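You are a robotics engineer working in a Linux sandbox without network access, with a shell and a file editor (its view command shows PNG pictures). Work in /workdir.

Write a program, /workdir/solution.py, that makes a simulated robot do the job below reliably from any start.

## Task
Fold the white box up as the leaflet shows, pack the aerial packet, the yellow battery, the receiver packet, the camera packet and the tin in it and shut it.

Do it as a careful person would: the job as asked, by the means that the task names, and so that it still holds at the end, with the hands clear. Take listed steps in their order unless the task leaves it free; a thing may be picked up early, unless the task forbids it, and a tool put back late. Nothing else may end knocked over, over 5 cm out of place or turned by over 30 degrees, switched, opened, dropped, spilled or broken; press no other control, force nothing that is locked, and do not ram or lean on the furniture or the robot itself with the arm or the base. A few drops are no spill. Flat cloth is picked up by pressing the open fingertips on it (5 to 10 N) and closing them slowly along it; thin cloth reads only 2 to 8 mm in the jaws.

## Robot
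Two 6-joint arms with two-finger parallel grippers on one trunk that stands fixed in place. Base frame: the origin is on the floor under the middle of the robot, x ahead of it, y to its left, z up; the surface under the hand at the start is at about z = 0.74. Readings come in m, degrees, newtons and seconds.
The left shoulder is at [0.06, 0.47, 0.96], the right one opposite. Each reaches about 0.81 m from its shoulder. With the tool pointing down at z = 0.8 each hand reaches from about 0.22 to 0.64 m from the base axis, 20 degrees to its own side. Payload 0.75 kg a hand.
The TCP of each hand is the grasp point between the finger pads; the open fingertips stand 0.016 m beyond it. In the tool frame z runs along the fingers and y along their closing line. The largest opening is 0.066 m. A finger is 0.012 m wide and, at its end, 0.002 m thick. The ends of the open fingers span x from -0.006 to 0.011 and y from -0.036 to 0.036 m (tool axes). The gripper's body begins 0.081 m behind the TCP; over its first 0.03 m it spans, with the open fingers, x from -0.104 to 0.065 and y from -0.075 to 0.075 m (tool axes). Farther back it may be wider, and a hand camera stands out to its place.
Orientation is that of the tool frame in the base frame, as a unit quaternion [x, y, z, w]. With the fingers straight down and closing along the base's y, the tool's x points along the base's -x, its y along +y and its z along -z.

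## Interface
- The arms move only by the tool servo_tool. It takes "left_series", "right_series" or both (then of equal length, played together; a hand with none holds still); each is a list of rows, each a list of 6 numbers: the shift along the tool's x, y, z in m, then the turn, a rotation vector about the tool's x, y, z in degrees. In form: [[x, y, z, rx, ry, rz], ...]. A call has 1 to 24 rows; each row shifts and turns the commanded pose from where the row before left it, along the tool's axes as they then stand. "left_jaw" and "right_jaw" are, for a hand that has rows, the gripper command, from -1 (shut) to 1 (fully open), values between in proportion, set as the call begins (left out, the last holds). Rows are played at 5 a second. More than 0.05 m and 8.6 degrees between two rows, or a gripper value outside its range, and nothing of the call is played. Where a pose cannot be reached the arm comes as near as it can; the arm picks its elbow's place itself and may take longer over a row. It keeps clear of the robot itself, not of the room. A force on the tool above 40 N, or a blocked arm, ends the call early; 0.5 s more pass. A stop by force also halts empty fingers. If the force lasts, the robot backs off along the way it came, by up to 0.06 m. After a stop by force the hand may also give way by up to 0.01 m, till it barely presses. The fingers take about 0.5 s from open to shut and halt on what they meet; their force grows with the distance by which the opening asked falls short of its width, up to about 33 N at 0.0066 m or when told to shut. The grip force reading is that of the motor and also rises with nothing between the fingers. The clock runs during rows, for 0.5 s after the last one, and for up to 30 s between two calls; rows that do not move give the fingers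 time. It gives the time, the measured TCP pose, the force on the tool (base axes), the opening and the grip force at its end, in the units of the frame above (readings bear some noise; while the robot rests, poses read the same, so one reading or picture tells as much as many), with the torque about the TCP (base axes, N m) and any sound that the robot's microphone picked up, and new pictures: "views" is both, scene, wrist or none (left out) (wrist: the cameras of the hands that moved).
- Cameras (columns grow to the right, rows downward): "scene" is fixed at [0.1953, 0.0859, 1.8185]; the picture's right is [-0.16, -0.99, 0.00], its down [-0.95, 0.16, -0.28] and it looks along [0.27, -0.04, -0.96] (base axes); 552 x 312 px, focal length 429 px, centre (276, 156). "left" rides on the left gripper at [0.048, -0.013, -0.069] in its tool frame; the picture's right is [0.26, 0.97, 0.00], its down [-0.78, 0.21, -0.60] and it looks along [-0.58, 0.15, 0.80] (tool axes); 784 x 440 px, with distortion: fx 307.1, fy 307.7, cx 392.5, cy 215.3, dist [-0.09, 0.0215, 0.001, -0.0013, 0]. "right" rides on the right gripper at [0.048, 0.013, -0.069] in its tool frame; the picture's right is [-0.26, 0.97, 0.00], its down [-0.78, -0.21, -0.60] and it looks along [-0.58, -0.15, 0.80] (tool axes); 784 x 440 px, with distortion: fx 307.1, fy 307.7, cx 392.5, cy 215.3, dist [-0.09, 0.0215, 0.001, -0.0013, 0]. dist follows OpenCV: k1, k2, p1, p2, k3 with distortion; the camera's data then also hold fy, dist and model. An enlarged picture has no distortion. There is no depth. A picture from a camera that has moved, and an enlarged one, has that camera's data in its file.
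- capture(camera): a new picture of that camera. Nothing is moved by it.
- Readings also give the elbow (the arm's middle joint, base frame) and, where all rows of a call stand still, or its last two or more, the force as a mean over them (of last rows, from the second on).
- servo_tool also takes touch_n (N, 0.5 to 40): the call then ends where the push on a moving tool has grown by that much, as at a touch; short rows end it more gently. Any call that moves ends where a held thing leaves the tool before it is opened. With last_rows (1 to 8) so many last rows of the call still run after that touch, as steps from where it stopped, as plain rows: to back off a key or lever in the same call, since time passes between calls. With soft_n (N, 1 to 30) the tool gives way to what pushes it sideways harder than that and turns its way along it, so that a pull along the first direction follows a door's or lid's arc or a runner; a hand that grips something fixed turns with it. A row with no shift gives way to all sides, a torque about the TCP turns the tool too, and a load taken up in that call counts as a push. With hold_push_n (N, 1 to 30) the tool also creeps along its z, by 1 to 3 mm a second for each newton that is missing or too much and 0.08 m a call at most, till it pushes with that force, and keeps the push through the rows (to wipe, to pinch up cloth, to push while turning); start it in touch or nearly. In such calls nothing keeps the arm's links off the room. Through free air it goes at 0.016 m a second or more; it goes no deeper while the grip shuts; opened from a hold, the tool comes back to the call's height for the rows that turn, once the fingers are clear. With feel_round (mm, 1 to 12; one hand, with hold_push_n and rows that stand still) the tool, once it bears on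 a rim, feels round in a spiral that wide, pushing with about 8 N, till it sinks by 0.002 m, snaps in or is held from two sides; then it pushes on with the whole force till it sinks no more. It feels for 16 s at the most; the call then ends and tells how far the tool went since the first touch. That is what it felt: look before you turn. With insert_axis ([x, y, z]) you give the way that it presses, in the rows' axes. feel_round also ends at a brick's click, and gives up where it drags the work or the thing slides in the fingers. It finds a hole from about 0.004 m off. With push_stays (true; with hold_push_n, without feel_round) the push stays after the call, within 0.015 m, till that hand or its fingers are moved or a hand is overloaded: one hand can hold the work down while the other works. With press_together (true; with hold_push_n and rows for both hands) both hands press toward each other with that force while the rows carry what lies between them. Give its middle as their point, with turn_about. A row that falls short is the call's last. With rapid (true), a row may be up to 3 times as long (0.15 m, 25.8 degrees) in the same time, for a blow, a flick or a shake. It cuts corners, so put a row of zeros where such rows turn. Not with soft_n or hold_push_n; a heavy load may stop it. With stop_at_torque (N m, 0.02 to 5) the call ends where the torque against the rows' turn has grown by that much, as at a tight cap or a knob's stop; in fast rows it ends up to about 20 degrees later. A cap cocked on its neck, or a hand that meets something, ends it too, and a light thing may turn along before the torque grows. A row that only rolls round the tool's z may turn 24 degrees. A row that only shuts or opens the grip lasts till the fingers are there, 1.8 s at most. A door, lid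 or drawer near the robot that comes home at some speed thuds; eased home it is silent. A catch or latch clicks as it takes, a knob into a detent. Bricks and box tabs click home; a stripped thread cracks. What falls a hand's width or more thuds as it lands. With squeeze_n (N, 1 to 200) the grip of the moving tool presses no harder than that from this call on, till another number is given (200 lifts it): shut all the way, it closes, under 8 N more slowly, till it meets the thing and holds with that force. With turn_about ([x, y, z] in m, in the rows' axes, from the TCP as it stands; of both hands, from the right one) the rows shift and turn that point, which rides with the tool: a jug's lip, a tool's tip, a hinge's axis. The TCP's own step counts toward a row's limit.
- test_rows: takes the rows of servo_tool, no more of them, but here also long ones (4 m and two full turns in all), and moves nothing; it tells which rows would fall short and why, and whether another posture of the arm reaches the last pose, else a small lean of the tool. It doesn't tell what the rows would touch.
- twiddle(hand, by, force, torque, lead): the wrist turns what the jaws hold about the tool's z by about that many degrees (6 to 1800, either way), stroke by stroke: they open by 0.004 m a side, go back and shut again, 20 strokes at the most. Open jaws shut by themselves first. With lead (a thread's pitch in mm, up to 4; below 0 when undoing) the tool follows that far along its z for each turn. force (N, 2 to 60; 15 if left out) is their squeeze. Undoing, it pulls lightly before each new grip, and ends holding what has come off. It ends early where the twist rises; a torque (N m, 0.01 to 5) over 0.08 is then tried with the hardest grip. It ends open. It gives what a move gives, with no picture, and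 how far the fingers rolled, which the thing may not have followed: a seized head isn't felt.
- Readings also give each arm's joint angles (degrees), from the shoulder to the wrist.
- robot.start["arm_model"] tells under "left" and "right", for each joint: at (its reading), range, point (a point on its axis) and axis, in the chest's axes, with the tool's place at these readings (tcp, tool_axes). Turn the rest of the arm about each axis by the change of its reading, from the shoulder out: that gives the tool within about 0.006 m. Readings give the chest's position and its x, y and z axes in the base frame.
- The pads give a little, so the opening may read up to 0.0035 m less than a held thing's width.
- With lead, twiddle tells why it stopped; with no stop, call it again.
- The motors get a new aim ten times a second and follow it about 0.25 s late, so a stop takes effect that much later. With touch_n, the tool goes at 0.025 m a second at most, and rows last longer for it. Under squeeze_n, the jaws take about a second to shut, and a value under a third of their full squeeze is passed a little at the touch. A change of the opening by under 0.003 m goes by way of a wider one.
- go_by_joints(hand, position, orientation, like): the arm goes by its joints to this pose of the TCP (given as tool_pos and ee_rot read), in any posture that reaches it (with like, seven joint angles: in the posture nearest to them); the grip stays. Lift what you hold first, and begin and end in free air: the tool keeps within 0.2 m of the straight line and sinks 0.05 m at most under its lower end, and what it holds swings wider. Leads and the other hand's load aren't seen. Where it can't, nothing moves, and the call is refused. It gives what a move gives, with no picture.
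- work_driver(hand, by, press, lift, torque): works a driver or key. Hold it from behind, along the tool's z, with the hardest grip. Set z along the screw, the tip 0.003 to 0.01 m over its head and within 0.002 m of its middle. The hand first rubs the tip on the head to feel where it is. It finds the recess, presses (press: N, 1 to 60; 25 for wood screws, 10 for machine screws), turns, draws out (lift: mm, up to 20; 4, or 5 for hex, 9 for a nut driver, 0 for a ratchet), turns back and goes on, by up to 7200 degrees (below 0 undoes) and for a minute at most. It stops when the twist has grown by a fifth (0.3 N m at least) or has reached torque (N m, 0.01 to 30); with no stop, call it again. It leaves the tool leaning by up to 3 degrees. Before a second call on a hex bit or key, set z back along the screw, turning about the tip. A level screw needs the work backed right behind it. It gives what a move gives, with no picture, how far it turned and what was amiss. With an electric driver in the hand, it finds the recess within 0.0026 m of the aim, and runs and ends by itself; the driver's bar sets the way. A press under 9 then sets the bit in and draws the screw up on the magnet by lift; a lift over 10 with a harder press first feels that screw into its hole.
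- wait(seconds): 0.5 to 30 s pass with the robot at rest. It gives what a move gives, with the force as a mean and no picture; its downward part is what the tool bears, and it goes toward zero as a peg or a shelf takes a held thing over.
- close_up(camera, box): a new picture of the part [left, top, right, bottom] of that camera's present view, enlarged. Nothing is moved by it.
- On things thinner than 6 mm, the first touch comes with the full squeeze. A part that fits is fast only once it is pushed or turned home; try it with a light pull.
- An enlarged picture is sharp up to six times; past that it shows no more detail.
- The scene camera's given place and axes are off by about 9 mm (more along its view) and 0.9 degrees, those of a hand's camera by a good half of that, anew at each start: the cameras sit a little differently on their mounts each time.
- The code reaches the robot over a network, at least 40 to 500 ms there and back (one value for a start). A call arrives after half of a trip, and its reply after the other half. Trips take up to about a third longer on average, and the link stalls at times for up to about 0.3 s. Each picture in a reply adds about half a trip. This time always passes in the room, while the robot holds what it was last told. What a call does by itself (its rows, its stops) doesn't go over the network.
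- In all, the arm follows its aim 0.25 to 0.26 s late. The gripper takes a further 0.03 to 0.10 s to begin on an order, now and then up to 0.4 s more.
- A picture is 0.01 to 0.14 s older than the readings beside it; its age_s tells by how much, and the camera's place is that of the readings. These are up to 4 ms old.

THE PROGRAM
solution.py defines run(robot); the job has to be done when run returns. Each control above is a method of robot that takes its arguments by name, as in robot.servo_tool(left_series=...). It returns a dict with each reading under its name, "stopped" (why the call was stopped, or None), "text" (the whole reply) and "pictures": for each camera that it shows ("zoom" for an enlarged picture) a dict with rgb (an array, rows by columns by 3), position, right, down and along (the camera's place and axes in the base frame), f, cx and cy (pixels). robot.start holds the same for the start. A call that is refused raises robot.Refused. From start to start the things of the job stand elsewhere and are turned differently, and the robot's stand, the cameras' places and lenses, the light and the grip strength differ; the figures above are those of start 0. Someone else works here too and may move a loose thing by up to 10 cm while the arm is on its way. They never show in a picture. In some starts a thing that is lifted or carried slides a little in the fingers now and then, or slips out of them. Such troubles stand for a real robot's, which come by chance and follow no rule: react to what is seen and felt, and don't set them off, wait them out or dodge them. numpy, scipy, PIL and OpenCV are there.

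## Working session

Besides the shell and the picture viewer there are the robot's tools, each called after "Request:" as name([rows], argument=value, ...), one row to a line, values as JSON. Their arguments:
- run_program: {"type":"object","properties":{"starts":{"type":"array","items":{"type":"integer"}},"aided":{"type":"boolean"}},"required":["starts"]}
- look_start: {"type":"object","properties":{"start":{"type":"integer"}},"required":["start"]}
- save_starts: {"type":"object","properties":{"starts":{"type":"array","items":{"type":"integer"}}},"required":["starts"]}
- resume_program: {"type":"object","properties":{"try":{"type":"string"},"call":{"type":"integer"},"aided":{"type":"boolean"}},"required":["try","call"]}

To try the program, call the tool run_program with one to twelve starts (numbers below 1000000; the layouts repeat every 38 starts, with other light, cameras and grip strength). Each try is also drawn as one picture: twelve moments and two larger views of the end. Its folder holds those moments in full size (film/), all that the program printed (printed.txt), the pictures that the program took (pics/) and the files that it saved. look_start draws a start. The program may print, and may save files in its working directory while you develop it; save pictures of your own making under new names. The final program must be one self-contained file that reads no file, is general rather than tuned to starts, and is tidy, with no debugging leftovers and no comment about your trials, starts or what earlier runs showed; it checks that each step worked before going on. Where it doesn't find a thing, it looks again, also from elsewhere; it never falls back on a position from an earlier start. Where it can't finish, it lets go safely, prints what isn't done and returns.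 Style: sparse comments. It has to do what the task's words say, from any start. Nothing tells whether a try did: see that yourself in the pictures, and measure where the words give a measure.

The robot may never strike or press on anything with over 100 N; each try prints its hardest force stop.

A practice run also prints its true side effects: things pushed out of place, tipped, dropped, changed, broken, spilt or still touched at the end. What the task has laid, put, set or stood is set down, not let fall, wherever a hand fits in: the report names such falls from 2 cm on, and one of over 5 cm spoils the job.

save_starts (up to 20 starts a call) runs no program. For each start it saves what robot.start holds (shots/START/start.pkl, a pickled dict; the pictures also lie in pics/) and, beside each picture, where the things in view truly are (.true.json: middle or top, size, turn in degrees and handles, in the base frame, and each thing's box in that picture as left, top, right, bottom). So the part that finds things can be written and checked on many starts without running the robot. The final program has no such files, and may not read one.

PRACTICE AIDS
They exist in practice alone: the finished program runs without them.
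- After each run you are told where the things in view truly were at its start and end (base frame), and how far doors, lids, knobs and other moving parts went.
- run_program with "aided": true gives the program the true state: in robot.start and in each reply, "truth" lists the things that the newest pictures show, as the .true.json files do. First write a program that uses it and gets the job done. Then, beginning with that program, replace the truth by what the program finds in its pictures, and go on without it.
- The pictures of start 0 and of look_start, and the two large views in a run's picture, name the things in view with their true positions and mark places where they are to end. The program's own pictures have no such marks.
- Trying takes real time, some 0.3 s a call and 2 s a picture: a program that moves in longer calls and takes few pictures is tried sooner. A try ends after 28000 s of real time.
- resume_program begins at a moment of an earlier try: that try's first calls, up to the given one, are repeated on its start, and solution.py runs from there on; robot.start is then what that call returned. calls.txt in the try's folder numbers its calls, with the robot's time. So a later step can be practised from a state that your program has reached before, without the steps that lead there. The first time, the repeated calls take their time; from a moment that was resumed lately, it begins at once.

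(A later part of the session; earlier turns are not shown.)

```bash
cd /workdir && cat fold.py
```

```text
from hand import *

# ---------------------------------------------------------------- folding
# Creases spring back, so each one is bent well past its angle.

SIDES = {1: 'far', -1: 'near'}
ENDS = {1: 'back', -1: 'front'}


def ray(angle):
    return np.array([cos(angle), sin(angle)])


class Lever:
    """Turns a panel with the pad of an open hand on its edge. Places and forces are (outward, up) from the crease."""

    def __init__(self, bench, end, name, crease, length, along, tilt, lean=8):
        self.bench, self.arm, self.name, self.length = bench, bench.arm(end), name, length
        self.crease, self.out = np.array([*crease, 0.0]), PANELS[name][2]
        self.along, self.tilt, self.lean = along, tilt, lean
        self.pivot, self.aimed, self.turned, self.push = np.array([-1.5, 0.5]), 0, 0, 0

    def tip(self):
        tip = self.bench.where(self.arm, -self.out) - self.crease
        return np.array([tip @ self.out, tip[2]])

    def force(self):
        force = self.bench.felt(self.arm)
        return np.array([force @ self.out, force[2]])

    def pose(self, place, load=(0, 0), lean=None):
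        R = shovel(self.out, lean or self.lean, self.tilt, self.along)
        return self.bench.pose(self.crease + place[0] * self.out + place[1] * Z, R, -self.out, load=load[0] * self.out + load[1] * Z)

    def arc(self, angle, push, drive, radius=None, lean=None):
        return self.pose(self.pivot + (radius or self.length) * ray(angle), drive * ray(angle + 90) - push * ray(angle), lean)

    def go(self, path, brace=0, **options):
        self.bench.press({self.arm: path}, brace=brace * self.out, **{'step': 0.005, **options})

    def hover(self, outside, height):
        self.bench.travel(self.arm, self.pose((self.length + outside, 110)), OPEN)
        self.go(self.pose((self.length + outside, height)), step=0.03, free=True)

    def meet(self, angle=0, outside=0):
        """Sets the pad against the edge, as low as the table allows."""
        u, z = (self.length + 4) * ray(angle)
        self.go([self.pose((u + outside, z + 8)), self.pose((u, z + 6))], step=0.012, free=True)
        height = z + 4
        for _ in range(8):
            self.go(self.pose((u, height)))
            above = self.tip()[1] - z
            if above < 0.8 or above < 2.5 and self.force()[1] > 8:
                break
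            height -= np.clip(above, 1, 2)
        self.pivot[1] = np.clip(above, -1, 1.5)
        self.go(self.arc(angle, 8, -3), 4)
        self.aimed = angle + 1

    def pry(self, wanted, angle):
        """Lifts the edge by friction, pushing on it with the wanted force; False if it slipped."""
        self.push, self.turned = 8, 0
        for _ in range(20):
            self.go(self.arc(self.aimed, self.push, 1), min(0.5 * self.push, 8))
            arm = self.tip() - self.pivot
            radius = np.linalg.norm(arm)
            if radius < self.length - 7.5:
                return False
            self.turned, pushed = azimuth(arm), self.force() @ arm / radius
            if self.turned > angle:
                return True
            self.push += np.clip(0.6 * (wanted - pushed), -3, 4)
            self.aimed += 4 * (pushed > wanted - 3 or self.turned > 3)
        return False

    def leave(self):
        u, z = self.tip()
        self.go([self.pose((u + 3, z + 2)), self.pose((self.length + 8, z + 2)), self.pose((self.length + 6, z + 14))],
                step=0.01, free=True)

    def swing(self, top, deep, lay):
        """Carries the panel on to its top angle, while the pad slides onto its face."""
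        def pose(angle):
            radius = self.length - deep * np.clip((angle - 40) / 35, 0, 1)
            return self.arc(angle, self.push * np.clip((75 - angle) / 40, 0, 1), 1 + angle / 40, radius, lean(angle))

        def lean(angle):
            return np.interp(angle, [60, top], [self.lean, lay])

        self.go([pose(angle) for angle in np.linspace(self.aimed + 4, top, 18)], 4, step=0.008)
        return [self.pose((self.length - deep) * ray(angle) + [0, 3], lean=lean(angle)) for angle in np.arange(top - 15, 55, -15)]

    def fold(self, top, push, dwell=0, deep=12, lay=25):
        """A first pry gives the crease a slight set, so that for the second the pad gets below the edge."""
        angles = self.bench.world.angles
        self.hover(5, 30 + self.length * sin(min(angles[self.name], 60)))
        for more in (0, 2, -2, 4, 0, -3, 2, 5):
            self.bench.look(self.arm, choices({self.name: angles[self.name] + np.arange(-8, 13, 2)}))
            angle = angles[self.name]
            if angle > 40:
                self.aimed, self.push = angle - 30, 0
                break
            self.meet(max(0, angle - 8))
            if self.pry(10 if angle > 2.5 else push + more, max(20, angle + 5)) and angle > 2.5:
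                break
            angles[self.name] = max(angle, 0.55 * (self.turned - 13))
            self.leave()
        else:
            raise Trouble(f'the {self.name} did not lift')
        back = self.swing(top, deep, lay)
        if dwell:
            self.bench.rig.wait(dwell)
        angles[self.name] = max(min(angle, top), 0.6 * top - 3)
        self.go(back + [self.pose((0.6 * self.length, 75)), self.pose((30, 110))], step=0.012, free=True)


def hold_floor(bench, end, y, force=22):
    bench.hold(bench.arm(end), (0, y), pointing(-80 * end, 42), force)


def hold_lid(bench, point):
    bench.hold(bench.arm(-1), point, pointing(68, 42), 24)


def fold_side(bench, s, top=140, dwell=20):
    bench.station(*((0, 153) if s > 0 else (153, 0)), (-70, 0))
    hold_floor(bench, 1, 22, 24)
    Lever(bench, -1, SIDES[s] + ' side', (101.5 * s, -30), 48.2, Y, 35 if s > 0 else 12).fold(top, 14 if s > 0 else 11, dwell)


def fold_ear(bench, s, end, gap):
    """One pad turns the ear in; then the other pinches it against the side, which the first one backs."""
    out, arm, name = s * X, bench.arm(end), f'{SIDES[s]} {ENDS[end]} ear'
    angles, tilt = bench.world.angles, 38 if s > 0 else 20

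    def outer(x, y, z=14):
        return bench.pose([s * x, end * y, z], shovel(out, 6, tilt, -end * Y), -out)

    def inner(x, y, width=54, z=16):
        return bench.pose([s * x, end * y, z], shovel(out, 0, tilt, -end * Y), out, width)

    bench.station(*((0, 132) if s > 0 else (128, 0)), (40 * end, 170 * end))
    hold_floor(bench, -end, -55 * end, 18)
    if angles[name] < 50:
        bench.travel(arm, outer(122, 120, 100), OPEN)
        bench.move({arm: outer(122, 120, 70)})
        bench.look(arm)
        bench.move({arm: outer(122, 120)}, step=0.02)
        bench.press({arm: [outer(*p) for p in ((100, 122), (80, 115), (66, 98), (61, 82))]}, step=0.01)
        bench.move({arm: [outer(60, 95), outer(70, 125), outer(75, 150)]}, step=0.015)
        angles[name] = 55
    else:
        bench.travel(arm, inner(76, 145, z=100), OPEN)
        bench.look(arm)
    bench.move({arm: inner(76, 145)}, jaws={arm: 54}, step=0.02)
    bench.press({arm: [inner(76, 104), inner(68, 86), inner(67, 72)]}, step=0.01)
    for x, y, width in ((67, 62, 40), (75, 50, 28), (99 - gap, 50, gap), (74, 52, 28), (66, 62, 40)):
        bench.press({arm: inner(x, y, width)}, jaws={arm: width}, step=0.004, rest=2)
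    angles[name] = 88
    bench.move({arm: [inner(66, 78, 40), inner(66, 98, 40), inner(66, 105, 40, 100)]}, step=0.015)


class Roll:
    """Rolls the front wall over its ears and pinches the tabs into their slots. Places are (inward, up) from its crease."""

    def __init__(self, bench):
        self.bench, self.arm, self.load = bench, bench.arm(-1), np.zeros(2)

    def pose(self, place, lean, width=2, load=(0, 0)):
        return self.bench.pose([0, place[0] - 81.7, place[1]], shovel(-Y, lean, 0, X), -Y, max(width, 2), [0, *load])

    def tip(self):
        return self.bench.where(self.arm, -Y)[1:] + [81.7, 0]

    def step(self, place, lean, width, brace):
        for _ in range(3):
            self.bench.press({self.arm: self.pose(place, lean, width, self.load)}, brace=-brace * Y, jaws={self.arm: width})
            miss = place - self.tip()
            self.load = np.clip(self.load + 0.6 * miss, -16, 16)
            if np.linalg.norm(miss) < 4 or np.linalg.norm(self.arm.force) > 28:
                return

    def pinch(self, height, lean, width):
        opening = 1000 * self.arm.width
        self.bench.press({self.arm: self.pose((opening - 1.5, height), lean, opening, (1, 0))},
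                         jaws={self.arm: width}, step=0.004, turn=3, rest=3)

    def edge_height(self):
        R, p = panel_frame('inner', self.bench.world.angles)
        return (R @ [0, -182.7, 0] + p)[2]

    def get_under(self):
        bench, arm, angles = self.bench, self.arm, self.bench.world.angles
        if angles['front'] > 35:
            bench.travel(arm, self.pose((-70, 130), 30), 0)
            bench.move({arm: self.pose((-60, 70), 45)})
            return
        lever = Lever(bench, -1, 'front', (0, -81.7), 101, X, 0)
        lever.hover(5, 30 + self.edge_height())
        for more in (0, 2, -2, 4, None):
            bench.look(arm, choices({'front': [angles['front']], 'rim': range(0, 44, 3), 'inner': [0]}))
            if self.edge_height() > 8:
                break
            if more is None:
                raise Trouble('the front wall did not lift')
            lever.meet()
            lever.pry(12 + more, 35)
            angles['rim'] = max(angles['rim'], 0.7 * (lever.turned - 10))
            lever.leave()
        bench.move({arm: [self.pose((-125, 70), 30), self.pose((-125, 25), 45), self.pose((-110, 9), 45)]}, jaws={arm: 0}, step=0.02)
        bench.press({arm: [self.pose(78 * ray(180 - angle) + [0, 1.5], 45) for angle in (7, 20, 35, 50)]}, step=0.01)

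    def run(self):
        bench, arm = self.bench, self.arm
        bench.station(0, 0)
        hold_floor(bench, 1, 45)
        self.get_under()
        bench.world.angles.update(front=55, rim=45, inner=20)
        for angle in (65, 80, 92):
            self.step(76 * ray(180 - angle) + [0, 1.5], 45, 56, 3)
        # The front wall stays short of upright, or it would push the ears into the inner wall's way.
        for front, rolled, radius in ((84, 36, 30), (85, 27, 37), (86, 45, 37), (86, 60, 37), (87, 75, 37), (87, 90, 37),
                                      (88, 105, 38), (88, 120, 39), (89, 135, 39), (89, 150, 40)):
            up = 180 - front
            leading = [0, 1.5] + 47.9 * ray(up) + 6.9 * ray(up - min(90, 0.85 * rolled))
            leading += radius * ray(up - rolled) + 1.5 * ray(up - rolled + 90)
            backing = [0, 1.5] + np.interp(rolled, [45, 90, 135, 180], [36, 28, 20, 10]) * ray(up) + 1.8 * ray(up + 90)
            self.step(leading, azimuth(leading - backing), min(OPEN, np.linalg.norm(leading - backing)), 5)
            if np.linalg.norm(arm.force) > 35:
                raise Trouble('the inner wall is stuck')
        clicks = bench.rig.clicks
        self.pinch(9, 0, 24)
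        for height, lean in [(9, 0)] + [(9, -8), (9, 4)] * 4:
            self.pinch(height, lean, 0)
            if bench.rig.clicks > clicks + 1:
                bench.world.angles.update({'front': 90, 'rim': 80, 'inner': 100, 'near side': 89, 'far side': 89,
                                           'near front ear': 90, 'far front ear': 90})
                break
        self.pinch(14, 0, 0)
        place = self.tip() + [8, 0]
        bench.press({arm: self.pose(place, 0, 28)}, jaws={arm: 28}, rest=3)
        bench.move({arm: self.pose(place + [0, 90], 0, 28)})


def fold_wing(bench, s, top=150, dwell=5):
    bench.station(*((0, 141) if s > 0 else (141, 0)), (205, 290))
    hold_lid(bench, (0, 200))
    Lever(bench, 1, SIDES[s] + ' wing', (97.1 * s, 245), 40.3, -Y, 35 if s > 0 else 12).fold(top, 15 if s > 0 else 13, dwell, deep=10)


def fold_flap(bench, top=100):
    """The flap keeps some spring: that is what holds the lid shut."""
    bench.station(0, 0)
    hold_lid(bench, (-14, 208))
    Lever(bench, 1, 'flap', (25, 282.6), 40.2, X, 5, 14).fold(top, 17, deep=10, lay=20)


class Lid:
    """Raises and shuts the lid. Places are (y, z) in the middle plane of the box."""

    def __init__(self, bench):
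        self.bench, self.rear, self.front = bench, bench.arm(1), bench.arm(-1)

    def behind(self, place, lean, width=0, load=(0, 0)):
        return self.bench.pose([0, *place], shovel(Y, lean, 0, X), -Y, width, [0, *load])

    def before(self, place, lean, width=0, load=(0, 0)):
        return self.bench.pose([0, *place], shovel(-Y, lean, 0, X), -Y, width, [0, *load])

    def free_spot(self):
        world = self.bench.world
        taken = np.vstack([world.to_box(thing.edges())[:, :2] for thing in world.things.values()])
        spots = np.array([(x, y) for x in range(-40, 41, 2) for y in range(-30, 1, 5)])
        room = np.linalg.norm((spots[:, None] - taken) * [1, 0.7], axis=2).min(1)
        room[[any(thing.covers(world.to_base([*spot, 0])) for thing in world.things.values()) for spot in spots]] = 0
        return spots[(np.minimum(room, 20) - 0.03 * abs(spots - [0, -20]).sum(1)).argmax()]

    def lift(self):
        """The lid's crease is the weaker one, so the back wall needs a finger of its own, wedged under the lid's hinge."""
        bench, rear, angles = self.bench, self.rear, self.bench.world.angles
        bench.station(0, 0)
        bench.survey(-1, [0, 0, 20])
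        bench.hold(self.front, self.free_spot(), pointing(-90, -20), 24)
        if angles['back'] + angles['lid'] < 20:
            lever = Lever(bench, 1, 'lid', (0, 129.6), 154.5, X, 0)
            lever.hover(36, 60 + 150 * sin(angles['lid']))
            bench.look(rear)
            lever.meet(max(0, angles['lid'] - 2), 30)
            if not lever.pry(10, 30):
                raise Trouble('the lid did not lift')
            lever.swing(70, 8, 15)
            angles['lid'] = 30
            lever.go([lever.pose(p, lean=12) for p in (146 * ray(55), 146 * ray(40), (165, 100), (175, 160))], step=0.02, free=True)
        else:
            bench.travel(rear, self.behind((340, 170), 20))
        bench.move({rear: [self.behind((320, 120), 40), self.behind((290, 58), 62)]}, jaws={rear: 0}, step=0.02)
        bench.press({rear: [self.behind(*p) for p in (((245, 58), 62), ((215, 108), 65), ((168, 138), 65), ((140, 46), 62),
                                                      ((141, 30), 52), ((140, 6), 47), ((121, 7), 47))]}, step=0.015)
        for angle in (25, 45, 60):
            load = 4.5 * np.array([-sin(angle), 0.5 * cos(angle)])
            pose = self.behind(37 * ray(angle) + [81.6, 1.5], np.interp(angle, [10, 50], [47, 60]), load=load)
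            bench.press({rear: pose}, brace=-0.6 * load[0] * Y)
        angles.update(back=27, lid=36)
        bench.move({rear: [self.behind((125, 18), 54), self.behind((150, 20), 54)]}, step=0.015)
        bench.park(self.front)

    def on_flap(self, lid, flap):
        hinge = np.array([80.6, 47.7]) + 153 * ray(90 + lid)
        return hinge + 26 * ray(90 + lid + flap) + 1.5 * ray(lid + flap)

    def shut(self):
        """The rear hand stands the back wall up and lays the lid over; a front fingertip tucks the flap in."""
        bench, rear, front = self.bench, self.rear, self.front
        bench.travel(front, self.before((-125, 110), 50), 0)
        bench.look(front, choices({'back': range(16, 44, 4), 'lid': range(24, 52, 4)}))
        bench.move({front: [self.before((-105, 42), 50), self.before((-84, 42), 50)]}, step=0.02)
        bench.move({rear: [self.behind((175, 30), 60), self.behind((185, 22), 72, OPEN)]}, jaws={rear: OPEN}, step=0.02)
        for place, lean, push in (((135, 18), 72, 0), ((120, 20), 73, 2), ((108, 24), 75, 4), ((96, 28), 77, 6), ((83, 31), 78, 6),
                                  ((83, 33), 55, 6), ((83, 34), 35, 6), ((87, 35), 35, 0)):
            bench.press({rear: self.behind(place, lean, OPEN, (-push, -2 * (lean < 50))),
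                         front: self.before((-84, 42), 50, load=(0.8 * push, 0))}, turn=4)
        bench.move({front: [self.before((-125, 44), 50), self.before((-120, 130), 63, 36), self.before(self.on_flap(56, 52), 63, 36)]},
                   jaws={front: 36}, step=0.02)
        for place, push, lean in ((self.on_flap(69, 52), 0, 35), (self.on_flap(69, 72), 3, 35), (self.on_flap(70, 88), 6, 34),
                                  (self.on_flap(71, 97), 8, 33), ((-66, 70), 11, 32), ((-66, 62), 11, 28), ((-66, 55), 11, 24)):
            bench.press({front: self.before(place, 63, 36, (push, -1 - 2 * (push > 10))),
                         rear: self.behind((85, 35), lean, OPEN, (-0.7 * push, -2))}, step=0.004, turn=4)
        bench.press({front: self.before((-74, 57), 63, 36), rear: self.behind((87, 34), 23, OPEN, (0, -4))}, step=0.004)
        bench.move({front: [self.before((-95, 70), 60, 36), self.before((-100, 110), 40)]}, step=0.015)
        bench.press({front: [self.before((-55, 95), 40), self.before((-55, 56), 40, load=(0, -4)), self.before((-55, 51), 40, load=(0, -10))]},
                    jaws={front: 0})
        bench.world.angles.update(back=88, lid=92, flap=88)
        bench.move({rear: [self.behind((95, 45), 19, OPEN), self.behind((100, 110), 19, OPEN)]}, step=0.015)
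        bench.move({front: [self.before((-55, 58), 40), self.before((-55, 120), 40)]}, step=0.01)
        bench.park(rear)
```

```bash
cd /workdir && cat pack.py main.py
```

```text
from fold import *

# ---------------------------------------------------------------- the things

SLOTS = {'aerial packet': (-7, 0), 'yellow battery': (56, -25), 'receiver packet': (-56, -29), 'camera packet': (-56, 36),
         'tin': (56, 42)}


class Packer:
    """Finds, moves and packs the things. Places are in the base frame, in millimetres."""

    def __init__(self, bench):
        self.bench, self.world, self.things = bench, bench.world, bench.world.things

    def note(self, view):
        seen = self.world.spot_things(view)
        self.things.update(seen)
        return seen

    def search(self, names):
        """Looks over the table, from more and more places, till these things have shown."""
        bench, missing = self.bench, set(names)
        for x, y in ((430, 330), (430, 130), (540, 250), (340, 420), (520, 430), (330, 200), (620, 100)):
            for arm in sorted(bench.rig.arms.values(), key=lambda a: sum(SIGN[a.side] * self.things[k].centre[1]
                                                                         for k in missing if k in self.things)):
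                if missing:
                    bench.park(*(a for a in bench.rig.arms.values() if a is not arm))
                    missing -= set(self.note(bench.wide_view(arm, (x, -y * SIGN[arm.side]))))
        if missing:
            raise Trouble('not found: ' + ', '.join(missing))

    def close_look(self, arm, name, toward):
        bench, centre = self.bench, self.things[name].centre
        outward = np.cross(rz(bench.bearing(arm, centre)) @ X, Z)
        bench.park(*(a for a in bench.rig.arms.values() if a is not arm))
        bench.travel(arm, bench.gaze(arm, centre, 200, lambda more: spin(outward, more) @ pointing(toward, 0)), OPEN)
        view = bench.shoot(arm)
        if abs(self.world.to_box(centre)[:2]).max() < 100 and self.world.angles['front'] > 45:
            bench.track(view)
        return name in self.note(view)

    def obstacles(self, name):
        points = [thing.edges() for other, thing in self.things.items() if other != name]
        card = np.vstack([np.linspace(shape, np.roll(shape, 1, 0), 20).reshape(-1, 3) for shape in outlines(self.world.angles).values()])
        points += [self.world.to_base(card[card[:, 2] > 20])]
        points += [np.c_[self.bench.leaflet[::4] + [0.3 * h, 0], np.full(len(self.bench.leaflet[::4]), 1000 * TABLE + h)]
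                   for h in range(0, 260, 25)]
        return np.vstack(points)

    @staticmethod
    def grasp(centre, height, toward, tilt):
        R = pointing(toward, tilt)
        tip = centre + rz(toward) @ [8 * sin(tilt), 0, 6.5 - height / 2 + 5 * abs(sin(tilt))]
        return tip / 1000 - R @ TIP, R

    @staticmethod
    def cost(arm, pose, width, obstacles):
        if not within_reach(arm.side, pose) or not within_reach(arm.side, (pose[0] + 0.07 * Z, pose[1])):
            return np.inf
        q, balls = inverse(arm.side, pose), 1000 * hull(arm.side, pose, width / 1000)
        room = (np.linalg.norm(balls[:, None, :3] - obstacles, axis=2) - balls[:, 3:]).min()
        stand = (np.hypot(np.maximum(balls[:, 0] - 175, 0), np.maximum(balls[:, 2] - 835, 0)) - balls[:, 3]).min()
        if room < -7 or stand < 12:
            return np.inf
        return 3 * max(0, 6 - room) + max(0, 48 - q[2]) + 0.06 * abs(q[5]) + 0.05 * abs(q[3])

    def plan(self, name, places):
        """The cheapest way to take a thing to one of the places(arm, turn), each a cost, a point and the tool's azimuth."""
        thing, obstacles, best = self.things[name], self.obstacles(name), (np.inf, None)
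        turns = range(0, 360, 20) if thing.round else (0, 180) + (90, 270) * int(thing.size[0] < 56)
        for arm in self.bench.rig.arms.values():
            for turn in turns:
                width = thing.size[1 if turn % 180 == 0 else 0]
                for tilt in (0, 8, 16, 24, 32, -8):
                    take = self.grasp(thing.centre, thing.size[2], thing.yaw + turn, tilt)
                    first, opening = min((self.cost(arm, take, w, obstacles) + 0.4 * (OPEN - w) + 0.3 * abs(tilt), w)
                                         for w in np.minimum(OPEN, width + np.array([40, 22, 12])))
                    for extra, point, toward in places(arm, 0 if thing.round else turn) if first < best[0] else ():
                        if first + extra < best[0]:
                            put = self.grasp(point + thing.size[2] / 2 * Z, thing.size[2], toward, tilt)
                            total = first + extra + self.cost(arm, put, width + 6, obstacles)
                            best = min(best, (total, (arm, turn, take, opening, width, put, point, toward)), key=lambda c: c[0])
        return best[1]

    def carry(self, arm, pose, height):
        poses = [forward(arm.side, q) for q in np.linspace(arm.q, inverse(arm.side, (pose[0] + height * Z, pose[1])), 10)]
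        return self.bench.rig.move({arm: [(np.r_[p[:2], pose[0][2] + height], R) for p, R in poses[1:]]}, step=0.03)

    def lower(self, arm, pose):
        """Goes down to a pose, taking out the arm's error on the way; returns why it was stopped, or None."""
        for height in (0.026, 0.026, 0.006):
            stop = self.bench.rig.move({arm: (pose[0] + height * Z, pose[1])}, step=0.015)
            if stop:
                return stop
        for _ in range(2):
            stop = self.bench.rig.move({arm: pose}, step=0.004)
            if stop or arm.pose[0][2] < pose[0][2] + 0.001 or arm.feel()[2] > 6:
                return stop

    def transfer(self, name, places):
        """Looks at a thing closely, takes it and sets it down at one of the places; False if there is no way to."""
        bench, rig = self.bench, self.bench.rig
        for _ in range(4):
            plan = self.plan(name, places)
            if plan is None:
                return False
            before = self.things[name]
            if not self.close_look(plan[0], name, before.yaw + plan[1]):
                self.search([name])
            elif np.linalg.norm(self.things[name].centre - before.centre) < 30:
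                break
        plan = self.plan(name, places)
        if plan is None:
            return False
        arm, turn, take, opening, width, put, point, toward = plan
        thing, height = self.things[name], 0.064 if self.world.angles['front'] > 45 else 0.04
        bench.park(*(a for a in rig.arms.values() if a is not arm))
        rig.travel(arm, (take[0] + 0.075 * Z, take[1]))
        bench.move({arm: arm.goal}, jaws={arm: opening}, rest=2)
        stop = self.lower(arm, take) or rig.move({arm: take}, jaws={arm: 0}, rest=4, free=False)
        if stop or abs(1000 * arm.width - width + 1) > 5:
            raise Trouble(f'the {name} was not gripped')
        stop = rig.move({arm: (take[0] + height * Z, take[1])}, step=0.02) or self.carry(arm, put, height)
        stop = stop or self.lower(arm, put)
        if stop and 1000 * arm.width > width - 8:
            put, point, toward = take, thing.centre - thing.size[2] / 2 * Z, thing.yaw + turn
            rig.move({arm: (np.r_[arm.goal[0][:2], put[0][2] + height], arm.goal[1])}, step=0.02)
            self.carry(arm, put, height)
            self.lower(arm, put)
        elif 1000 * arm.width < width - 8:
            point = np.r_[1000 * arm.pose[0][:2], 1000 * TABLE]
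        self.things[name] = Thing(name, point + thing.size[2] / 2 * Z, toward - turn, thing.size)
        rig.move({arm: arm.goal}, jaws={arm: width + 7}, rest=3, free=False)
        bench.rise(arm, 110)
        if not self.close_look(arm, name, toward):
            self.search([name])
        return True

    def work_area(self):
        """The cells of the table that the blank and the fingers at its edges will need."""
        world, home = self.world, self.bench.home
        back = home(min(398, self.bench.room_behind([(153, -70), (153, 0), (150, 135), (150, -135)], 35)))
        area = np.any([world.footprint(place, 15) for place in np.linspace(world.place, back, 8)], axis=0)
        area |= world.footprint(back, 48) | world.footprint(home(402), 48)
        across, along = np.moveaxis((GRID[..., :2] - home()[:2]) @ world.mirror[:2, :2], -1, 0)
        return area | (abs(across + 15) < 70) & (along > -290) & (along < 365)

    def in_area(self, area, points):
        i, j = np.round((points[:, :2] - GRID[0, 0, :2]) / CELL).astype(int).T
        return area[np.clip(i, 0, area.shape[0] - 1), np.clip(j, 0, area.shape[1] - 1)].any()

    def table_places(self, name, area):
        """Free spots on either side where a thing may lie with its length toward the shoulder."""
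        thing, spots = self.things[name], {}
        others = np.vstack([other.edges() for other in self.things.values() if other is not thing])
        for arm in self.bench.rig.arms.values():
            found = []
            for x, y in ((x, y) for x in range(320, 530, 20) for y in range(260, 490, 20)):
                point = np.array([x, -y * SIGN[arm.side], 1000 * TABLE])
                for yaw in self.bench.bearing(arm, point) + np.array([0, -35, 35]):
                    edges = Thing(name, point, yaw, thing.size).edges()
                    room = np.linalg.norm(edges[:, None, :2] - others[:, :2], axis=2).min()
                    if room > 14 and edges[:, 0].min() > 280 and edges[:, 0].max() < 565 and abs(edges[:, 1]).max() < 505 \
                            and not self.in_area(area, edges):
                        found.append((max(0, 45 - room) + 0.03 * np.linalg.norm(point - thing.centre) + 0.05 * max(0, y - 420), point, yaw))
            spots[arm] = sorted(found, key=lambda c: c[0])[:12]
        return lambda arm, turn: [(cost, point, yaw + turn + flip) for cost, point, yaw in spots[arm] for flip in (0, 180)]

    def slot(self, name):
        x, y = SLOTS[name]
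        return np.array([x if name == 'aerial packet' else x * self.world.mirror[1, 1], y, CARD])

    def slot_places(self, name):
        return lambda arm, turn: [(0, self.world.to_base(self.slot(name)), self.world.place[2] + toward)
                                  for toward in (90, -90) if turn % 180 == 0]

    def inside(self, name):
        x, y, _ = self.world.to_box(self.things[name].corners()).T
        return abs(x).max() < 89 and y.min() > -67 and y.max() < 74

    def packed(self, name):
        thing = self.things[name]
        askew = 0 if thing.round else abs(wrap(2 * (thing.yaw - self.world.place[2] - 90))) / 2
        return self.inside(name) and np.linalg.norm((self.world.to_box(thing.centre) - self.slot(name))[:2]) < 10 and askew < 12

    def attempt(self, action):
        try:
            action()
        except Trouble as trouble:
            print('Trying again:', trouble)
            self.bench.retreat()

    def clear(self):
        """Lays aside the things that are in the way of the folding."""
        area = self.work_area()
        for _ in range(12):
            names = [name for name, thing in self.things.items() if self.in_area(area, thing.edges())]
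            if not names:
                return
            self.attempt(lambda: any(self.transfer(name, self.table_places(name, self.work_area_with_margin(area))) for name in names))
        raise Trouble('no room could be made for the folding')

    @staticmethod
    def work_area_with_margin(area):
        return cv2.dilate(area.astype(np.uint8), np.ones((5, 5), np.uint8)) > 0

    def pack_one(self, name):
        if not self.transfer(name, self.slot_places(name)):
            if not self.transfer(name, self.table_places(name, self.world.footprint(self.world.place, 45))):
                raise Trouble(f'the {name} cannot be reached')

    def pack(self):
        self.bench.park(*self.bench.rig.arms.values())
        self.bench.station(0, 0)
        tries = dict.fromkeys(SLOTS, 0)
        for _ in range(20):
            names = [name for name in SLOTS if not (self.packed(name) or tries[name] > 2 and self.inside(name))]
            if not names:
                self.bench.park(self.bench.arm(1))
                view = self.bench.top_view(-1, [0, 0, 20], 280)
                self.bench.track(view)
                self.search(set(SLOTS) - set(self.note(view)))
                if all(map(self.inside, SLOTS)):
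                    return
                continue
            name = min(names, key=lambda k: (tries[k] > 4, not self.inside(k)))
            tries[name] += 1
            self.attempt(lambda: self.pack_one(name))
        raise Trouble('not all things could be packed')
from pack import *

# ---------------------------------------------------------------- the job

class Job:
    def __init__(self, robot):
        self.bench = Bench(robot)
        self.packer = Packer(self.bench)
        self.angles = self.bench.world.angles

    def ensure(self, done, act, measure, tries=4):
        """Acts and measures till the result is there."""
        for attempt in range(tries):
            if done():
                return
            try:
                act(attempt)
            except Trouble as trouble:
                print('Trying again:', trouble)
                self.bench.retreat()
            measure()
        if not done():
            raise Trouble('it would not stay')

    def find(self):
        self.bench.calibrate()
        self.packer.search(SLOTS)

    def measure_side(self, s):
        self.bench.survey(-1, [45 * s, -30, 40], choices({SIDES[s] + ' side': range(0, 100, 4)}))

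    def sides(self):
        for s, side in SIDES.items():
            self.ensure(lambda: self.angles[side + ' side'] > 70, lambda _: fold_side(self.bench, s), lambda: self.measure_side(s))

    def ears(self):
        for end in (-1, 1):
            for s, side in SIDES.items():
                name = f'{side} {ENDS[end]} ear'
                options = choices({side + ' side': range(62, 95, 4), name: range(0, 130, 6)})
                self.ensure(lambda: self.angles[name] > 74, lambda attempt: fold_ear(self.bench, s, end, 16 - 3 * attempt),
                            lambda: self.bench.survey(end, [45 * s, 70 * end, 30], options))

    def front(self):
        for s, side in SIDES.items():
            self.ensure(lambda: self.angles[side + ' side'] > 78, lambda _: fold_side(self.bench, s, 92, 2), lambda: self.measure_side(s))
        options = [dict(front=a, rim=min(b, 45), inner=max(0, b - 45)) for a in range(0, 70, 6) for b in range(0, 130, 12)]
        options += [dict(front=90, rim=80, inner=b) for b in range(20, 101, 10)]
        self.ensure(lambda: self.angles['front'] > 84 and self.angles['rim'] + self.angles['inner'] > 168,
                    lambda _: Roll(self.bench).run(), lambda: self.bench.survey(-1, [0, -70, 30], options))

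    def wings(self):
        for s, side in SIDES.items():
            name = side + ' wing'
            self.ensure(lambda: self.angles[name] > 82, lambda attempt: fold_wing(self.bench, s, 150 + 3 * attempt),
                        lambda: self.bench.survey(1, [40 * s, 220, 30], choices({name: range(0, 116, 4)})))

    def flap(self):
        self.ensure(lambda: self.angles['flap'] > 42, lambda _: fold_flap(self.bench),
                    lambda: self.bench.survey(1, [0, 260, 20], choices({'flap': range(0, 100, 4)})))

    def lid(self):
        def act(_):
            lid = Lid(self.bench)
            if self.angles['back'] < 20:
                lid.lift()
            lid.shut()

        options = choices({'back': range(0, 91, 6), 'lid': range(0, 97, 6)})
        self.ensure(lambda: self.angles['back'] + self.angles['lid'] > 172, act, lambda: self.bench.survey(-1, [0, -20, 50], options), 1)

    def steps(self):
        return [('find the blank and the things', self.find), ('make room for the folding', self.packer.clear),
                ('fold the sides up', self.sides), ('turn the ears in', self.ears), ('lock the front wall', self.front),
                ('fold the wings up', self.wings), ('fold the flap up', self.flap), ('pack the things', self.packer.pack),
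                ('shut the lid', self.lid)]


def run(robot):
    job = Job(robot)
    steps = job.steps()
    try:
        while steps:
            steps[0][1]()
            steps.pop(0)
        print('The box is folded, packed and shut.')
    except (Trouble, robot.Refused) as trouble:
        print(f'Stopped ({trouble}). Not done:', ', '.join(what for what, _ in steps))
    job.bench.retreat()
    job.bench.park(*job.bench.rig.arms.values())
```

```bash
cd /workdir && cat dev.py mock.py off.py lg.sh t3.py
```

```text
from main import *
import pickle,os,hashlib,traceback,time,copy
np.set_printoptions(precision=1,suppress=True,linewidth=200)
CFG=dict(stop=None,first=None,true_angles=False,verbose=1)
exec(open('/workdir/cfg.py').read())
def I(v): return '['+' '.join(f'{x:.0f}' for x in np.ravel(v))+']'
def short(k): return ''.join(w[0] for w in k.split()).upper() if ' ' in k else k
class Spy:
    def __init__(s,robot):
        s.robot,s.Refused,s.start=robot,robot.Refused,robot.start; s.n=0; s.last=robot.start; s.t=robot.start['t']; s.truth=robot.start.get('truth') or []; s.log=open('log.txt','w'); s.shots=[]; s.job=None; s.fmax=0
    def say(s,*a,loud=False):
        line=f'{s.n:4d} '+' '.join(str(x) for x in a); s.log.write(line+'\n'); s.log.flush()
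        if loud and (MOCK or 'FAILED' in line or 'DONE' in line): print(line)
    def __getattr__(s,name):
        def call(**k):
            try: r=getattr(s.robot,name)(**k)
            except s.Refused as e:
                s.n+=1; s.say('REFUSED',name,str(e)[:150],loud=True); raise
            s.n+=1
            if 't' in r: s.last=r; s.t=r['t']
            if r.get('truth'): s.truth=r['truth']
            if r.get('stopped'): s.say('!!',r['stopped'][:100],loud='left the tool' not in r['stopped'])
            for l in r['text'].split('\n'):
                if 'heard' in l or 'out of reach' in l: s.say('>>',l[:140],loud=True)
            return r
        return call
    def names(s):
        flip=s.job.bench.world.mirror[1,1]<0
        TN={'front':'front wall','rim':'wall top','inner':'inner wall','back':'back wall','lid':'lid','flap':'lid flap'}
        for a,b in (('near','right' if flip else 'left'),('far','left' if flip else 'right')):
            for c,d in (('side','side'),('front ear','front ear'),('back ear','back ear'),('wing','lid wing')): TN[a+' '+c]=b+' '+d
        return TN
    def angles(s):
        now={t['name'][10:]:t['now'] for t in s.truth if 'now' in t}
        return {k:now[v] for k,v in s.names().items() if v in now}
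    def box(s):
        for t in s.truth:
            if t['name']=='white box': return np.array([t['centre'][0]*1000,t['centre'][1]*1000,(t['yaw']+90)%180-90])
    def key(s): return '/workdir/ck/'+hashlib.md5(repr([round(s.last['t'],1),np.round(s.last['left_tool_pos'],3).tolist(),np.round(s.last['right_tool_pos'],3).tolist()]).encode()).hexdigest()[:12]+'.pkl'
    def save(s,what):
        j=s.job; b=j.bench; w=b.world; b.rig.wait(0.5)
        st=dict(n=s.n,stage=s.stage,world={k:v for k,v in vars(w).items() if k not in('rig','things')},things={k:(t.name,t.centre,t.yaw,t.size) for k,t in w.things.items()},
            bench={k:(v.side if isinstance(v,Arm) else v) for k,v in vars(b).items() if k not in('rig','world')},arms={k:vars(a) for k,a in b.rig.arms.items()},
            job={k:v for k,v in vars(j).items() if k not in ('bench','packer','angles')})
        pickle.dump(st,open(s.key(),'wb')); s.say('CK',what,f't={s.t:.0f}'); pickle.dump(s.shots,open('shots.pkl','wb'))
    def load(s):
        st=pickle.load(open(s.key(),'rb')); j=s.job; b=j.bench; w=b.world; s.n=st['n']
        w.angles.update(st['world'].pop('angles')); vars(w).update(st['world']); w.things.update({k:Thing(*t) for k,t in st['things'].items()})
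        vars(b).update(st['bench']); b.holder=b.rig.arms.get(b.holder); vars(j).update(st['job'])
        for k,a in b.rig.arms.items(): vars(a).update(st['arms'][k])
        return st['stage']
SPY=None
def after(cls,name):
    def deco(f):
        old=getattr(cls,name)
        def new(self,*a,**k):
            r=old(self,*a,**k); f(self,r,*a,**k); return r
        setattr(cls,name,new)
    return deco
def before(cls,name):
    def deco(f):
        old=getattr(cls,name)
        def new(self,*a,**k):
            f(self,*a,**k); return old(self,*a,**k)
        setattr(cls,name,new)
    return deco
def angs(d): return ' '.join(f'{short(k)}={v:.0f}' for k,v in d.items() if abs(v)>0.5)
@after(Bench,'shoot')
def _(b,v,arm):
    w=b.world; caller=[f.name for f in traceback.extract_stack()[:-2] if f.name not in('new','<lambda>')][-3:]
    SPY.shots.append(copy.deepcopy(dict(n=SPY.n,side=v.side,joints=v.joints,width=v.width,balls=v.balls,caller=caller,world={k:x for k,x in vars(w).items() if k not in('rig','things')},truth=SPY.truth,angles=SPY.angles(),box=SPY.box())))
    SPY.say('shot',v.side[0],'/'.join(caller),'true',angs(SPY.angles()))
@after(World,'fit')
def _(w,f,view,*a,**k):
    if CFG['verbose']>1: SPY.say(f'  fit {f.share:.2f} {f.count}')
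@after(World,'accept')
def _(w,r,f):
    T=SPY.angles(); tb=SPY.box()
    SPY.say(f'  accept {f.share:.2f} {f.count} place',w.place,'err',w.place-tb if tb is not None else '',' '.join(f'{short(k)}={w.angles[k]:.0f}'+(f'({T[k]:.0f})' if k in T else '') for k in f.free))
@after(Bench,'track')
def _(b,r,*a,**k):
    if not r: SPY.say('  TRACK FAILED',loud=True)
@after(Bench,'survey')
def _(b,r,end,target,options=None):
    T=SPY.angles(); w=b.world; names=list(options[0]) if options else []
    SPY.say('survey',' '.join(f'{short(k)}={w.angles[k]:.0f}'+(f'({T[k]:.0f})' if k in T else '') for k in names),'<<<'*any(abs(w.angles[k]-T.get(k,w.angles[k]))>4 for k in names))
    if CFG['true_angles']: w.angles.update(T)
@before(World,'scan')
def _(w,view,options): SPY.shots[-1]['options']=options
@before(Bench,'slide')
def _(b,goal): SPY.say('slide',b.world.place,'->',goal)
@after(Bench,'hold')
def _(b,r,arm,*a,**k): SPY.say('hold',arm.side[0],I(b.where(arm)),'down',round(b.down),I(b.felt(arm)))
@after(Bench,'move')
def _(b,r,paths,*a,**k):
    if CFG['verbose']: SPY.say('   ',' | '.join(f"{x.side[0]} {I(b.where(x))} w{1000*x.width:.0f} F{I(b.felt(x))} raw{np.linalg.norm(x.force):.0f}" for x in b.rig.arms.values() if x in paths or x is b.holder),angs(SPY.angles()))
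@after(Lever,'pry')
def _(l,r,*a): SPY.say('pry',l.name,a,r,f'turned {l.turned:.0f} push {l.push:.0f}',angs(SPY.angles()),loud=not r)
@after(Packer,'note')
def _(p,seen,view):
    T={t['name']:t for t in SPY.truth}
    SPY.say('  things',' | '.join(f"{k[:3]} {I(t.centre[:2])}{t.yaw:.0f}"+(f" e{I(t.centre[:2]-1000*np.array(T[k]['centre'][:2]))}{wrap(2*(t.yaw-T[k]['yaw']))/2:.0f}" if k in T else '')+'*'*int(t.size[1]<t.size[2]) for k,t in seen.items()))
@after(Packer,'transfer')
def _(p,r,name,*a,**k): SPY.say('transfer',name,r,I(p.world.to_box(p.things[name].centre)),loud=True)
@before(Job,'ensure')
def _(j,done,*a,**k):
    if not done(): SPY.save('ensure')
@before(Packer,'attempt')
def _(p,*a,**k): SPY.save('attempt')
_print=print
def print(*a):
    if a and str(a[0]).startswith('Trying'): SPY.say(*a)
    if MOCK or not str(a[0]).startswith('Trying'): _print(*a)
def run(robot):
    global SPY
    SPY=spy=Spy(robot); spy.job=job=Job(spy); steps=job.steps(); i=0
    if robot.start['t']>0.5: i=spy.load()
    if CFG['first'] is not None: i=CFG['first']
    try:
        for spy.stage in range(i,len(steps) if CFG['stop'] is None else CFG['stop']):
            spy.say('==',steps[spy.stage][0],f't={spy.t:.0f}',loud=True)
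            if spy.stage: spy.save('stage')
            steps[spy.stage][1]()
        spy.stage+=1; spy.save('end'); spy.say('DONE',f't={spy.t:.0f}',loud=True)
    except Exception as e:
        spy.say('FAILED',repr(e),' < '.join(f'{f.name}:{f.lineno}' for f in traceback.extract_tb(e.__traceback__)[::-1] if f.name not in('new','<lambda>')),loud=True)
        if MOCK and not isinstance(e,Trouble): raise
    pickle.dump(spy.shots,open('shots.pkl','wb'))
    job.bench.retreat(); job.bench.park(*job.bench.rig.arms.values())
MOCK=False
"""dry run on a kinematic stand-in, vision bypassed: python3 mock.py START... [-v]"""
import types,sys,json,io,contextlib
import dev
from dev import *
dev.MOCK=True; CFG.update(stop=None,first=None,true_angles=False)
class Refused(Exception): pass
LEAF={26:525}
def layout(n):
    T={}
    for c in ('left','right','scene'): T.update({t['name']:t for t in json.load(open(f'/workdir/shots/{n}/pics/000_{c}.true.json'))['things']})
    T.update(json.load(open('/workdir/extra.json')).get(str(n),{}))
    return T
class Mock:
    Refused=Refused
    def __init__(s,n):
        s.start=pickle.load(open(f'/workdir/shots/{n}/start.pkl','rb')); s.T=layout(n); s.num=n; s.seen=set()
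        s.a={h:types.SimpleNamespace(pose=Arm(h,s.start).pose,q=Arm(h,s.start).q,width=0.066) for h in SIGN}; s.t=0; s.n=0; s.pics=0
    def rep(s):
        r=dict(s.start); s.n+=1; r['t']=s.t; r['stopped']=None; r['text']='t:'
        for h,a in s.a.items():
            r[h+'_tool_pos']=list(a.pose[0]); r[h+'_ee_rot']=list(Rotation.from_matrix(a.pose[1]).as_quat()); r[h+'_joint angles']=list(np.insert(a.q,2,0)); r[h+'_width']=a.width
        return r
    def chk(s,h):
        a=s.a[h]; q=inverse(h,a.pose,a.q); w=[]
        if q is None: w.append('unreachable')
        else:
            if (q<LIMITS[:,0]+2).any() or (q>LIMITS[:,1]-2).any(): w.append(f'limit {I(q)}')
            if abs(q-a.q).max()>35 and s.servo: w.append(f'singular {I(q)}')
            if q[2]<36: w.append(f'stretched {q[2]:.0f}')
            a.q=q
        B={k:hull(k,x.pose,x.width) for k,x in s.a.items()}; c=clearance(B['left'],B['right'])
        if c<0.008: w.append(f'hands {c*1000:.0f}')
        b=B[h][:8]
        if (b[:,2]-b[:,3]).min()<TABLE+0.003: w.append('table')
        bb=B[h]; d=np.hypot(np.maximum(bb[:,0]-0.175,0),np.maximum(bb[:,2]-0.835,0))-bb[:,3]
        if d.min()<0.006: w.append(f'platform {d.min()*1000:.0f}')
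        if not w: return
        where=[f'{f.name}:{f.lineno}' for f in traceback.extract_stack() if f.filename.split('/')[-1] in('fold.py','pack.py','hand.py') and f.name not in('move','press','go','<lambda>')][-3:]
        key=(tuple(where),h,tuple(x.split()[0] for x in w))
        if key not in s.seen: sys.stderr.write(f'  {s.num}: call {s.n} {h} {w} {where}\n')
        s.seen.add(key)
    def servo_tool(s,**k):
        s.servo=True; n=0
        for i in range(24):
            for h,a in s.a.items():
                rows=k.get(h+'_series') or []
                if h+'_jaw' in k:
                    a.width=0.033*(k[h+'_jaw']+1)
                    f=[f for f,_ in traceback.walk_stack(None) if f.f_code.co_name=='transfer' and 'width' in f.f_locals] if a.width<0.001 and i==0 else []
                    if f: a.width=f[0].f_locals['width']/1000; k.pop(h+'_jaw')
                if i<len(rows):
                    n=i+1; r=np.array(rows[i]); assert np.linalg.norm(r[:3])<=0.05 and np.linalg.norm(r[3:])<=8.6
                    a.pose=(a.pose[0]+a.pose[1]@r[:3],a.pose[1]@rexp(np.radians(r[3:]))); s.chk(h)
        s.t+=.8+.2*n
        return s.rep()
    def go_by_joints(s,hand,position,orientation,like=None):
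        s.servo=False; a=s.a[hand]; a.pose=(np.array(position),Rotation.from_quat(orientation).as_matrix()); a.q=inverse(hand,a.pose) if inverse(hand,a.pose) is not None else a.q; s.chk(hand); s.t+=2; return s.rep()
    def wait(s,seconds): s.t+=seconds; return s.rep()
    def capture(s,camera): s.pics+=1; return s.rep()
Arm.lag=lambda s,q,h:np.zeros(6); Arm.STIFFNESS=np.full(6,1e9); Arm.feel=lambda s,p=None:-s.load
Spy.save=lambda s,w:None
def fit(w,view,doubt=None,angles=None,guess=None,skip=()):
    a={**w.angles,**(angles or {})}
    return types.SimpleNamespace(good=True,share=1,count=100,change=np.zeros(21),cover=np.eye(21),angles=a,free=[],spread={k:1 for k in NAMES})
World.fit=fit
def scan(w,view,names,*a,**k):
    f=fit(w,view)
    for k in names[0]:
        if f.angles[k]>45 or k=='inner' and f.angles['front']>45: f.angles[k]={'front':90,'rim':80,'inner':100,'flap':52,'back':88,'lid':92}.get(k,85)
    return f
_scan=World.scan
World.scan=scan
def search(w,view):
    if M.found: return w.place.copy()
    b=M.T['white box']; return np.array([b['centre'][0]*1000,b['centre'][1]*1000,(b['yaw']+90)%180-90])
World.search=search
_fb=Bench.find_box
def fb(b,arm,mirrors=None):
    v=_fb(b,arm,[np.diag([1.,-1 if M.num in(24,30) else 1,1])]); M.found=True; return v
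Bench.find_box=fb
def adj(b,v): b.world.mounts[v.side]=given_mount(v.side); b.world.clearest[v.side]=48; b.world.tints[v.side]=0
Bench.adjust_camera=adj
World.leaflet_foot=lambda w,v:np.array([(LEAF.get(M.num,590),y) for y in range(-200,120,4)],float)
def spot(w,view):
    out={}; pose=w.camera(view)
    for k in SIZES:
        if k in w.things: t=w.things[k]
        elif k in M.T: t=Thing(k,np.array(M.T[k]['centre'])*1000,M.T[k]['yaw'],SIZES[k])
        else: print('no truth for',k); t=Thing(k,(400,450 if k in list(SIZES)[::2][:2] or 'cam' in k else -450,751),0,SIZES[k])
        if view.shows(view.project(t.corners(),pose)).all() and ((t.corners()-pose[0])@pose[1][:,2]>0).all(): out[k]=t
    return out
World.spot_things=spot
if __name__=='__main__':
    os.makedirs('/tmp/mock',exist_ok=True); os.chdir('/tmp/mock')
    for n in [int(a) for a in sys.argv[1:] if a.isdigit()]:
        M=Mock(n); M.found=False; buf=io.StringIO(); t0=time.time()
        with contextlib.redirect_stdout(sys.stdout if '-v' in sys.argv else buf): dev.run(M)
        print(n,'calls',M.n,'time',round(M.t),'pictures',M.pics,f'cpu {time.time()-t0:.0f}',[l[:150] for l in buf.getvalue().split('\n') if 'FAILED' in l or 'again' in l or 'no truth' in l][:4],'transfers',buf.getvalue().count('transfer'))
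"""offline helpers"""
import sys,pickle,glob,json,types,copy,time
from main import *
np.set_printoptions(precision=1,suppress=True,linewidth=190)
def load(run):
    run=glob.glob(f'/workdir/runs/{run}')[0]; S=pickle.load(open(run+'/shots.pkl','rb'))
    P=sorted(p for p in glob.glob(run+'/pics/*.png') if '/000_' not in p and 'scene' not in p); P.sort(key=lambda p:int(p.split('/')[-1].split('_')[0]))
    for s,p in zip(S,P[len(P)-len(S):]): s['file']=p; s['run']=run.split('/')[-1]; assert s['side'] in p,(p,s['n'])
    return {s['n']:s for s in S}
def restore(s):
    j=json.load(open(s['file'][:-3]+'json')); j=j.get('camera',j); bgr=cv2.imread(s['file'])
    pic=dict(j,rgb=bgr[...,::-1]); v=View(pic,types.SimpleNamespace(side=s['side'],joints=s['joints'],width=s['width'])); v.balls=s['balls']; v.bgr=bgr
    w=World(types.SimpleNamespace(arms={})); vars(w).update(copy.deepcopy(s['world'])); v.mask_fingers(w.mounts.get(v.side) or given_mount(v.side))
    return w,v
def draw(v,f=None,scale=1,text=''):
    o=cv2.resize(v.bgr,None,fx=scale,fy=scale,interpolation=cv2.INTER_CUBIC)
    if f is not None and hasattr(f,'hits'):
        for u,h in zip(f.edges.pixels,f.hits): cv2.circle(o,(int((u[0]+.5)*scale),int((u[1]+.5)*scale)),1+(scale>1),(0,200,0) if h else (0,0,255),-1)
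    cv2.putText(o,text,(5,o.shape[0]-10),0,0.6,(0,255,255),1); return o
def grid(ims,cols,scale=1,name='/workdir/v/a.png'):
    ims=[cv2.resize(i,None,fx=scale,fy=scale,interpolation=cv2.INTER_AREA) for i in ims]
    while len(ims)%cols: ims.append(ims[0]*0)
    cv2.imwrite(name,np.vstack([np.hstack(ims[i:i+cols]) for i in range(0,len(ims),cols)]))
#!/bin/bash
# lg.sh RUN FROM TO [names regex to keep]: part of a log
awk -v a=$2 -v b=$3 '$1>=a && $1<=b' runs/$1/log.txt | python3 -c "
import sys,re
keep=sys.argv[1]
for l in sys.stdin:
    l=re.sub(r'\b([A-Za-z]+)=(-?\d+)(?=\s)',lambda m:m.group(0) if re.fullmatch(keep,m.group(1)) or 'accept' in l or 'survey ' in l else '',l)
    l=re.sub(r' raw(\d+)',lambda m:' raw'+m.group(1) if int(m.group(1))>27 else '',l)
    if len(sys.argv)>2: l=re.sub(r'([lr]) \[[-0-9 ]*\] w0 F(\[[-0-9 ]*\])',r'\1\2',l)
    print(re.sub(' +',' ',l.strip())[:170])
" "${4:-.*}" $5
from off import *
def short(k): return ''.join(w[0] for w in k.split()).upper() if ' ' in k else k
ims=[]
for run in sys.argv[1:]:
    S=load(run); log=open(f'runs/{run}/log.txt').read()
    for n,s in S.items():
        m=re.search(rf'^ *{n} survey (.*)',log,re.M) if (re:=__import__('re')) else None
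        if 'options' in s: o=s['options']; names=list(o[0])
        elif m and run<'056':
            names=[next(k for k in NAMES if short(k)==t.split('=')[0]) for t in m.group(1).split()]
            if len(names)==1: o=[{names[0]:a} for a in range(0,112,4)]
            elif len(names)==2: o=[{names[0]:a,names[1]:b} for a in range(66,95,4) for b in range(0,135,6)]
            else: o=[dict(front=a, rim=min(b, 45), inner=max(0, b - 45)) for a in range(0, 70, 6) for b in range(0, 130, 12)]+[dict(front=90, rim=80, inner=b) for b in range(20, 101, 10)]
        else: continue
        w,v=restore(s); w.loosen(*((3,1) if m else (2,.7))); t0=time.time()
        f=w.scan(v,o); T=s['angles']
        txt=f'{run} {n} {f.share:.2f} '+' '.join(f"{short(k)}={f.angles[k]:.0f}({T.get(k,np.nan):.0f})" for k in names)
        if any(abs(f.angles[k]-T.get(k,f.angles[k]))>(3 if m else 1.5) for k in names) or not f.good: print(txt); ims.append(draw(v,f,text=txt))
if ims: grid(ims[:12],3,0.66)
```

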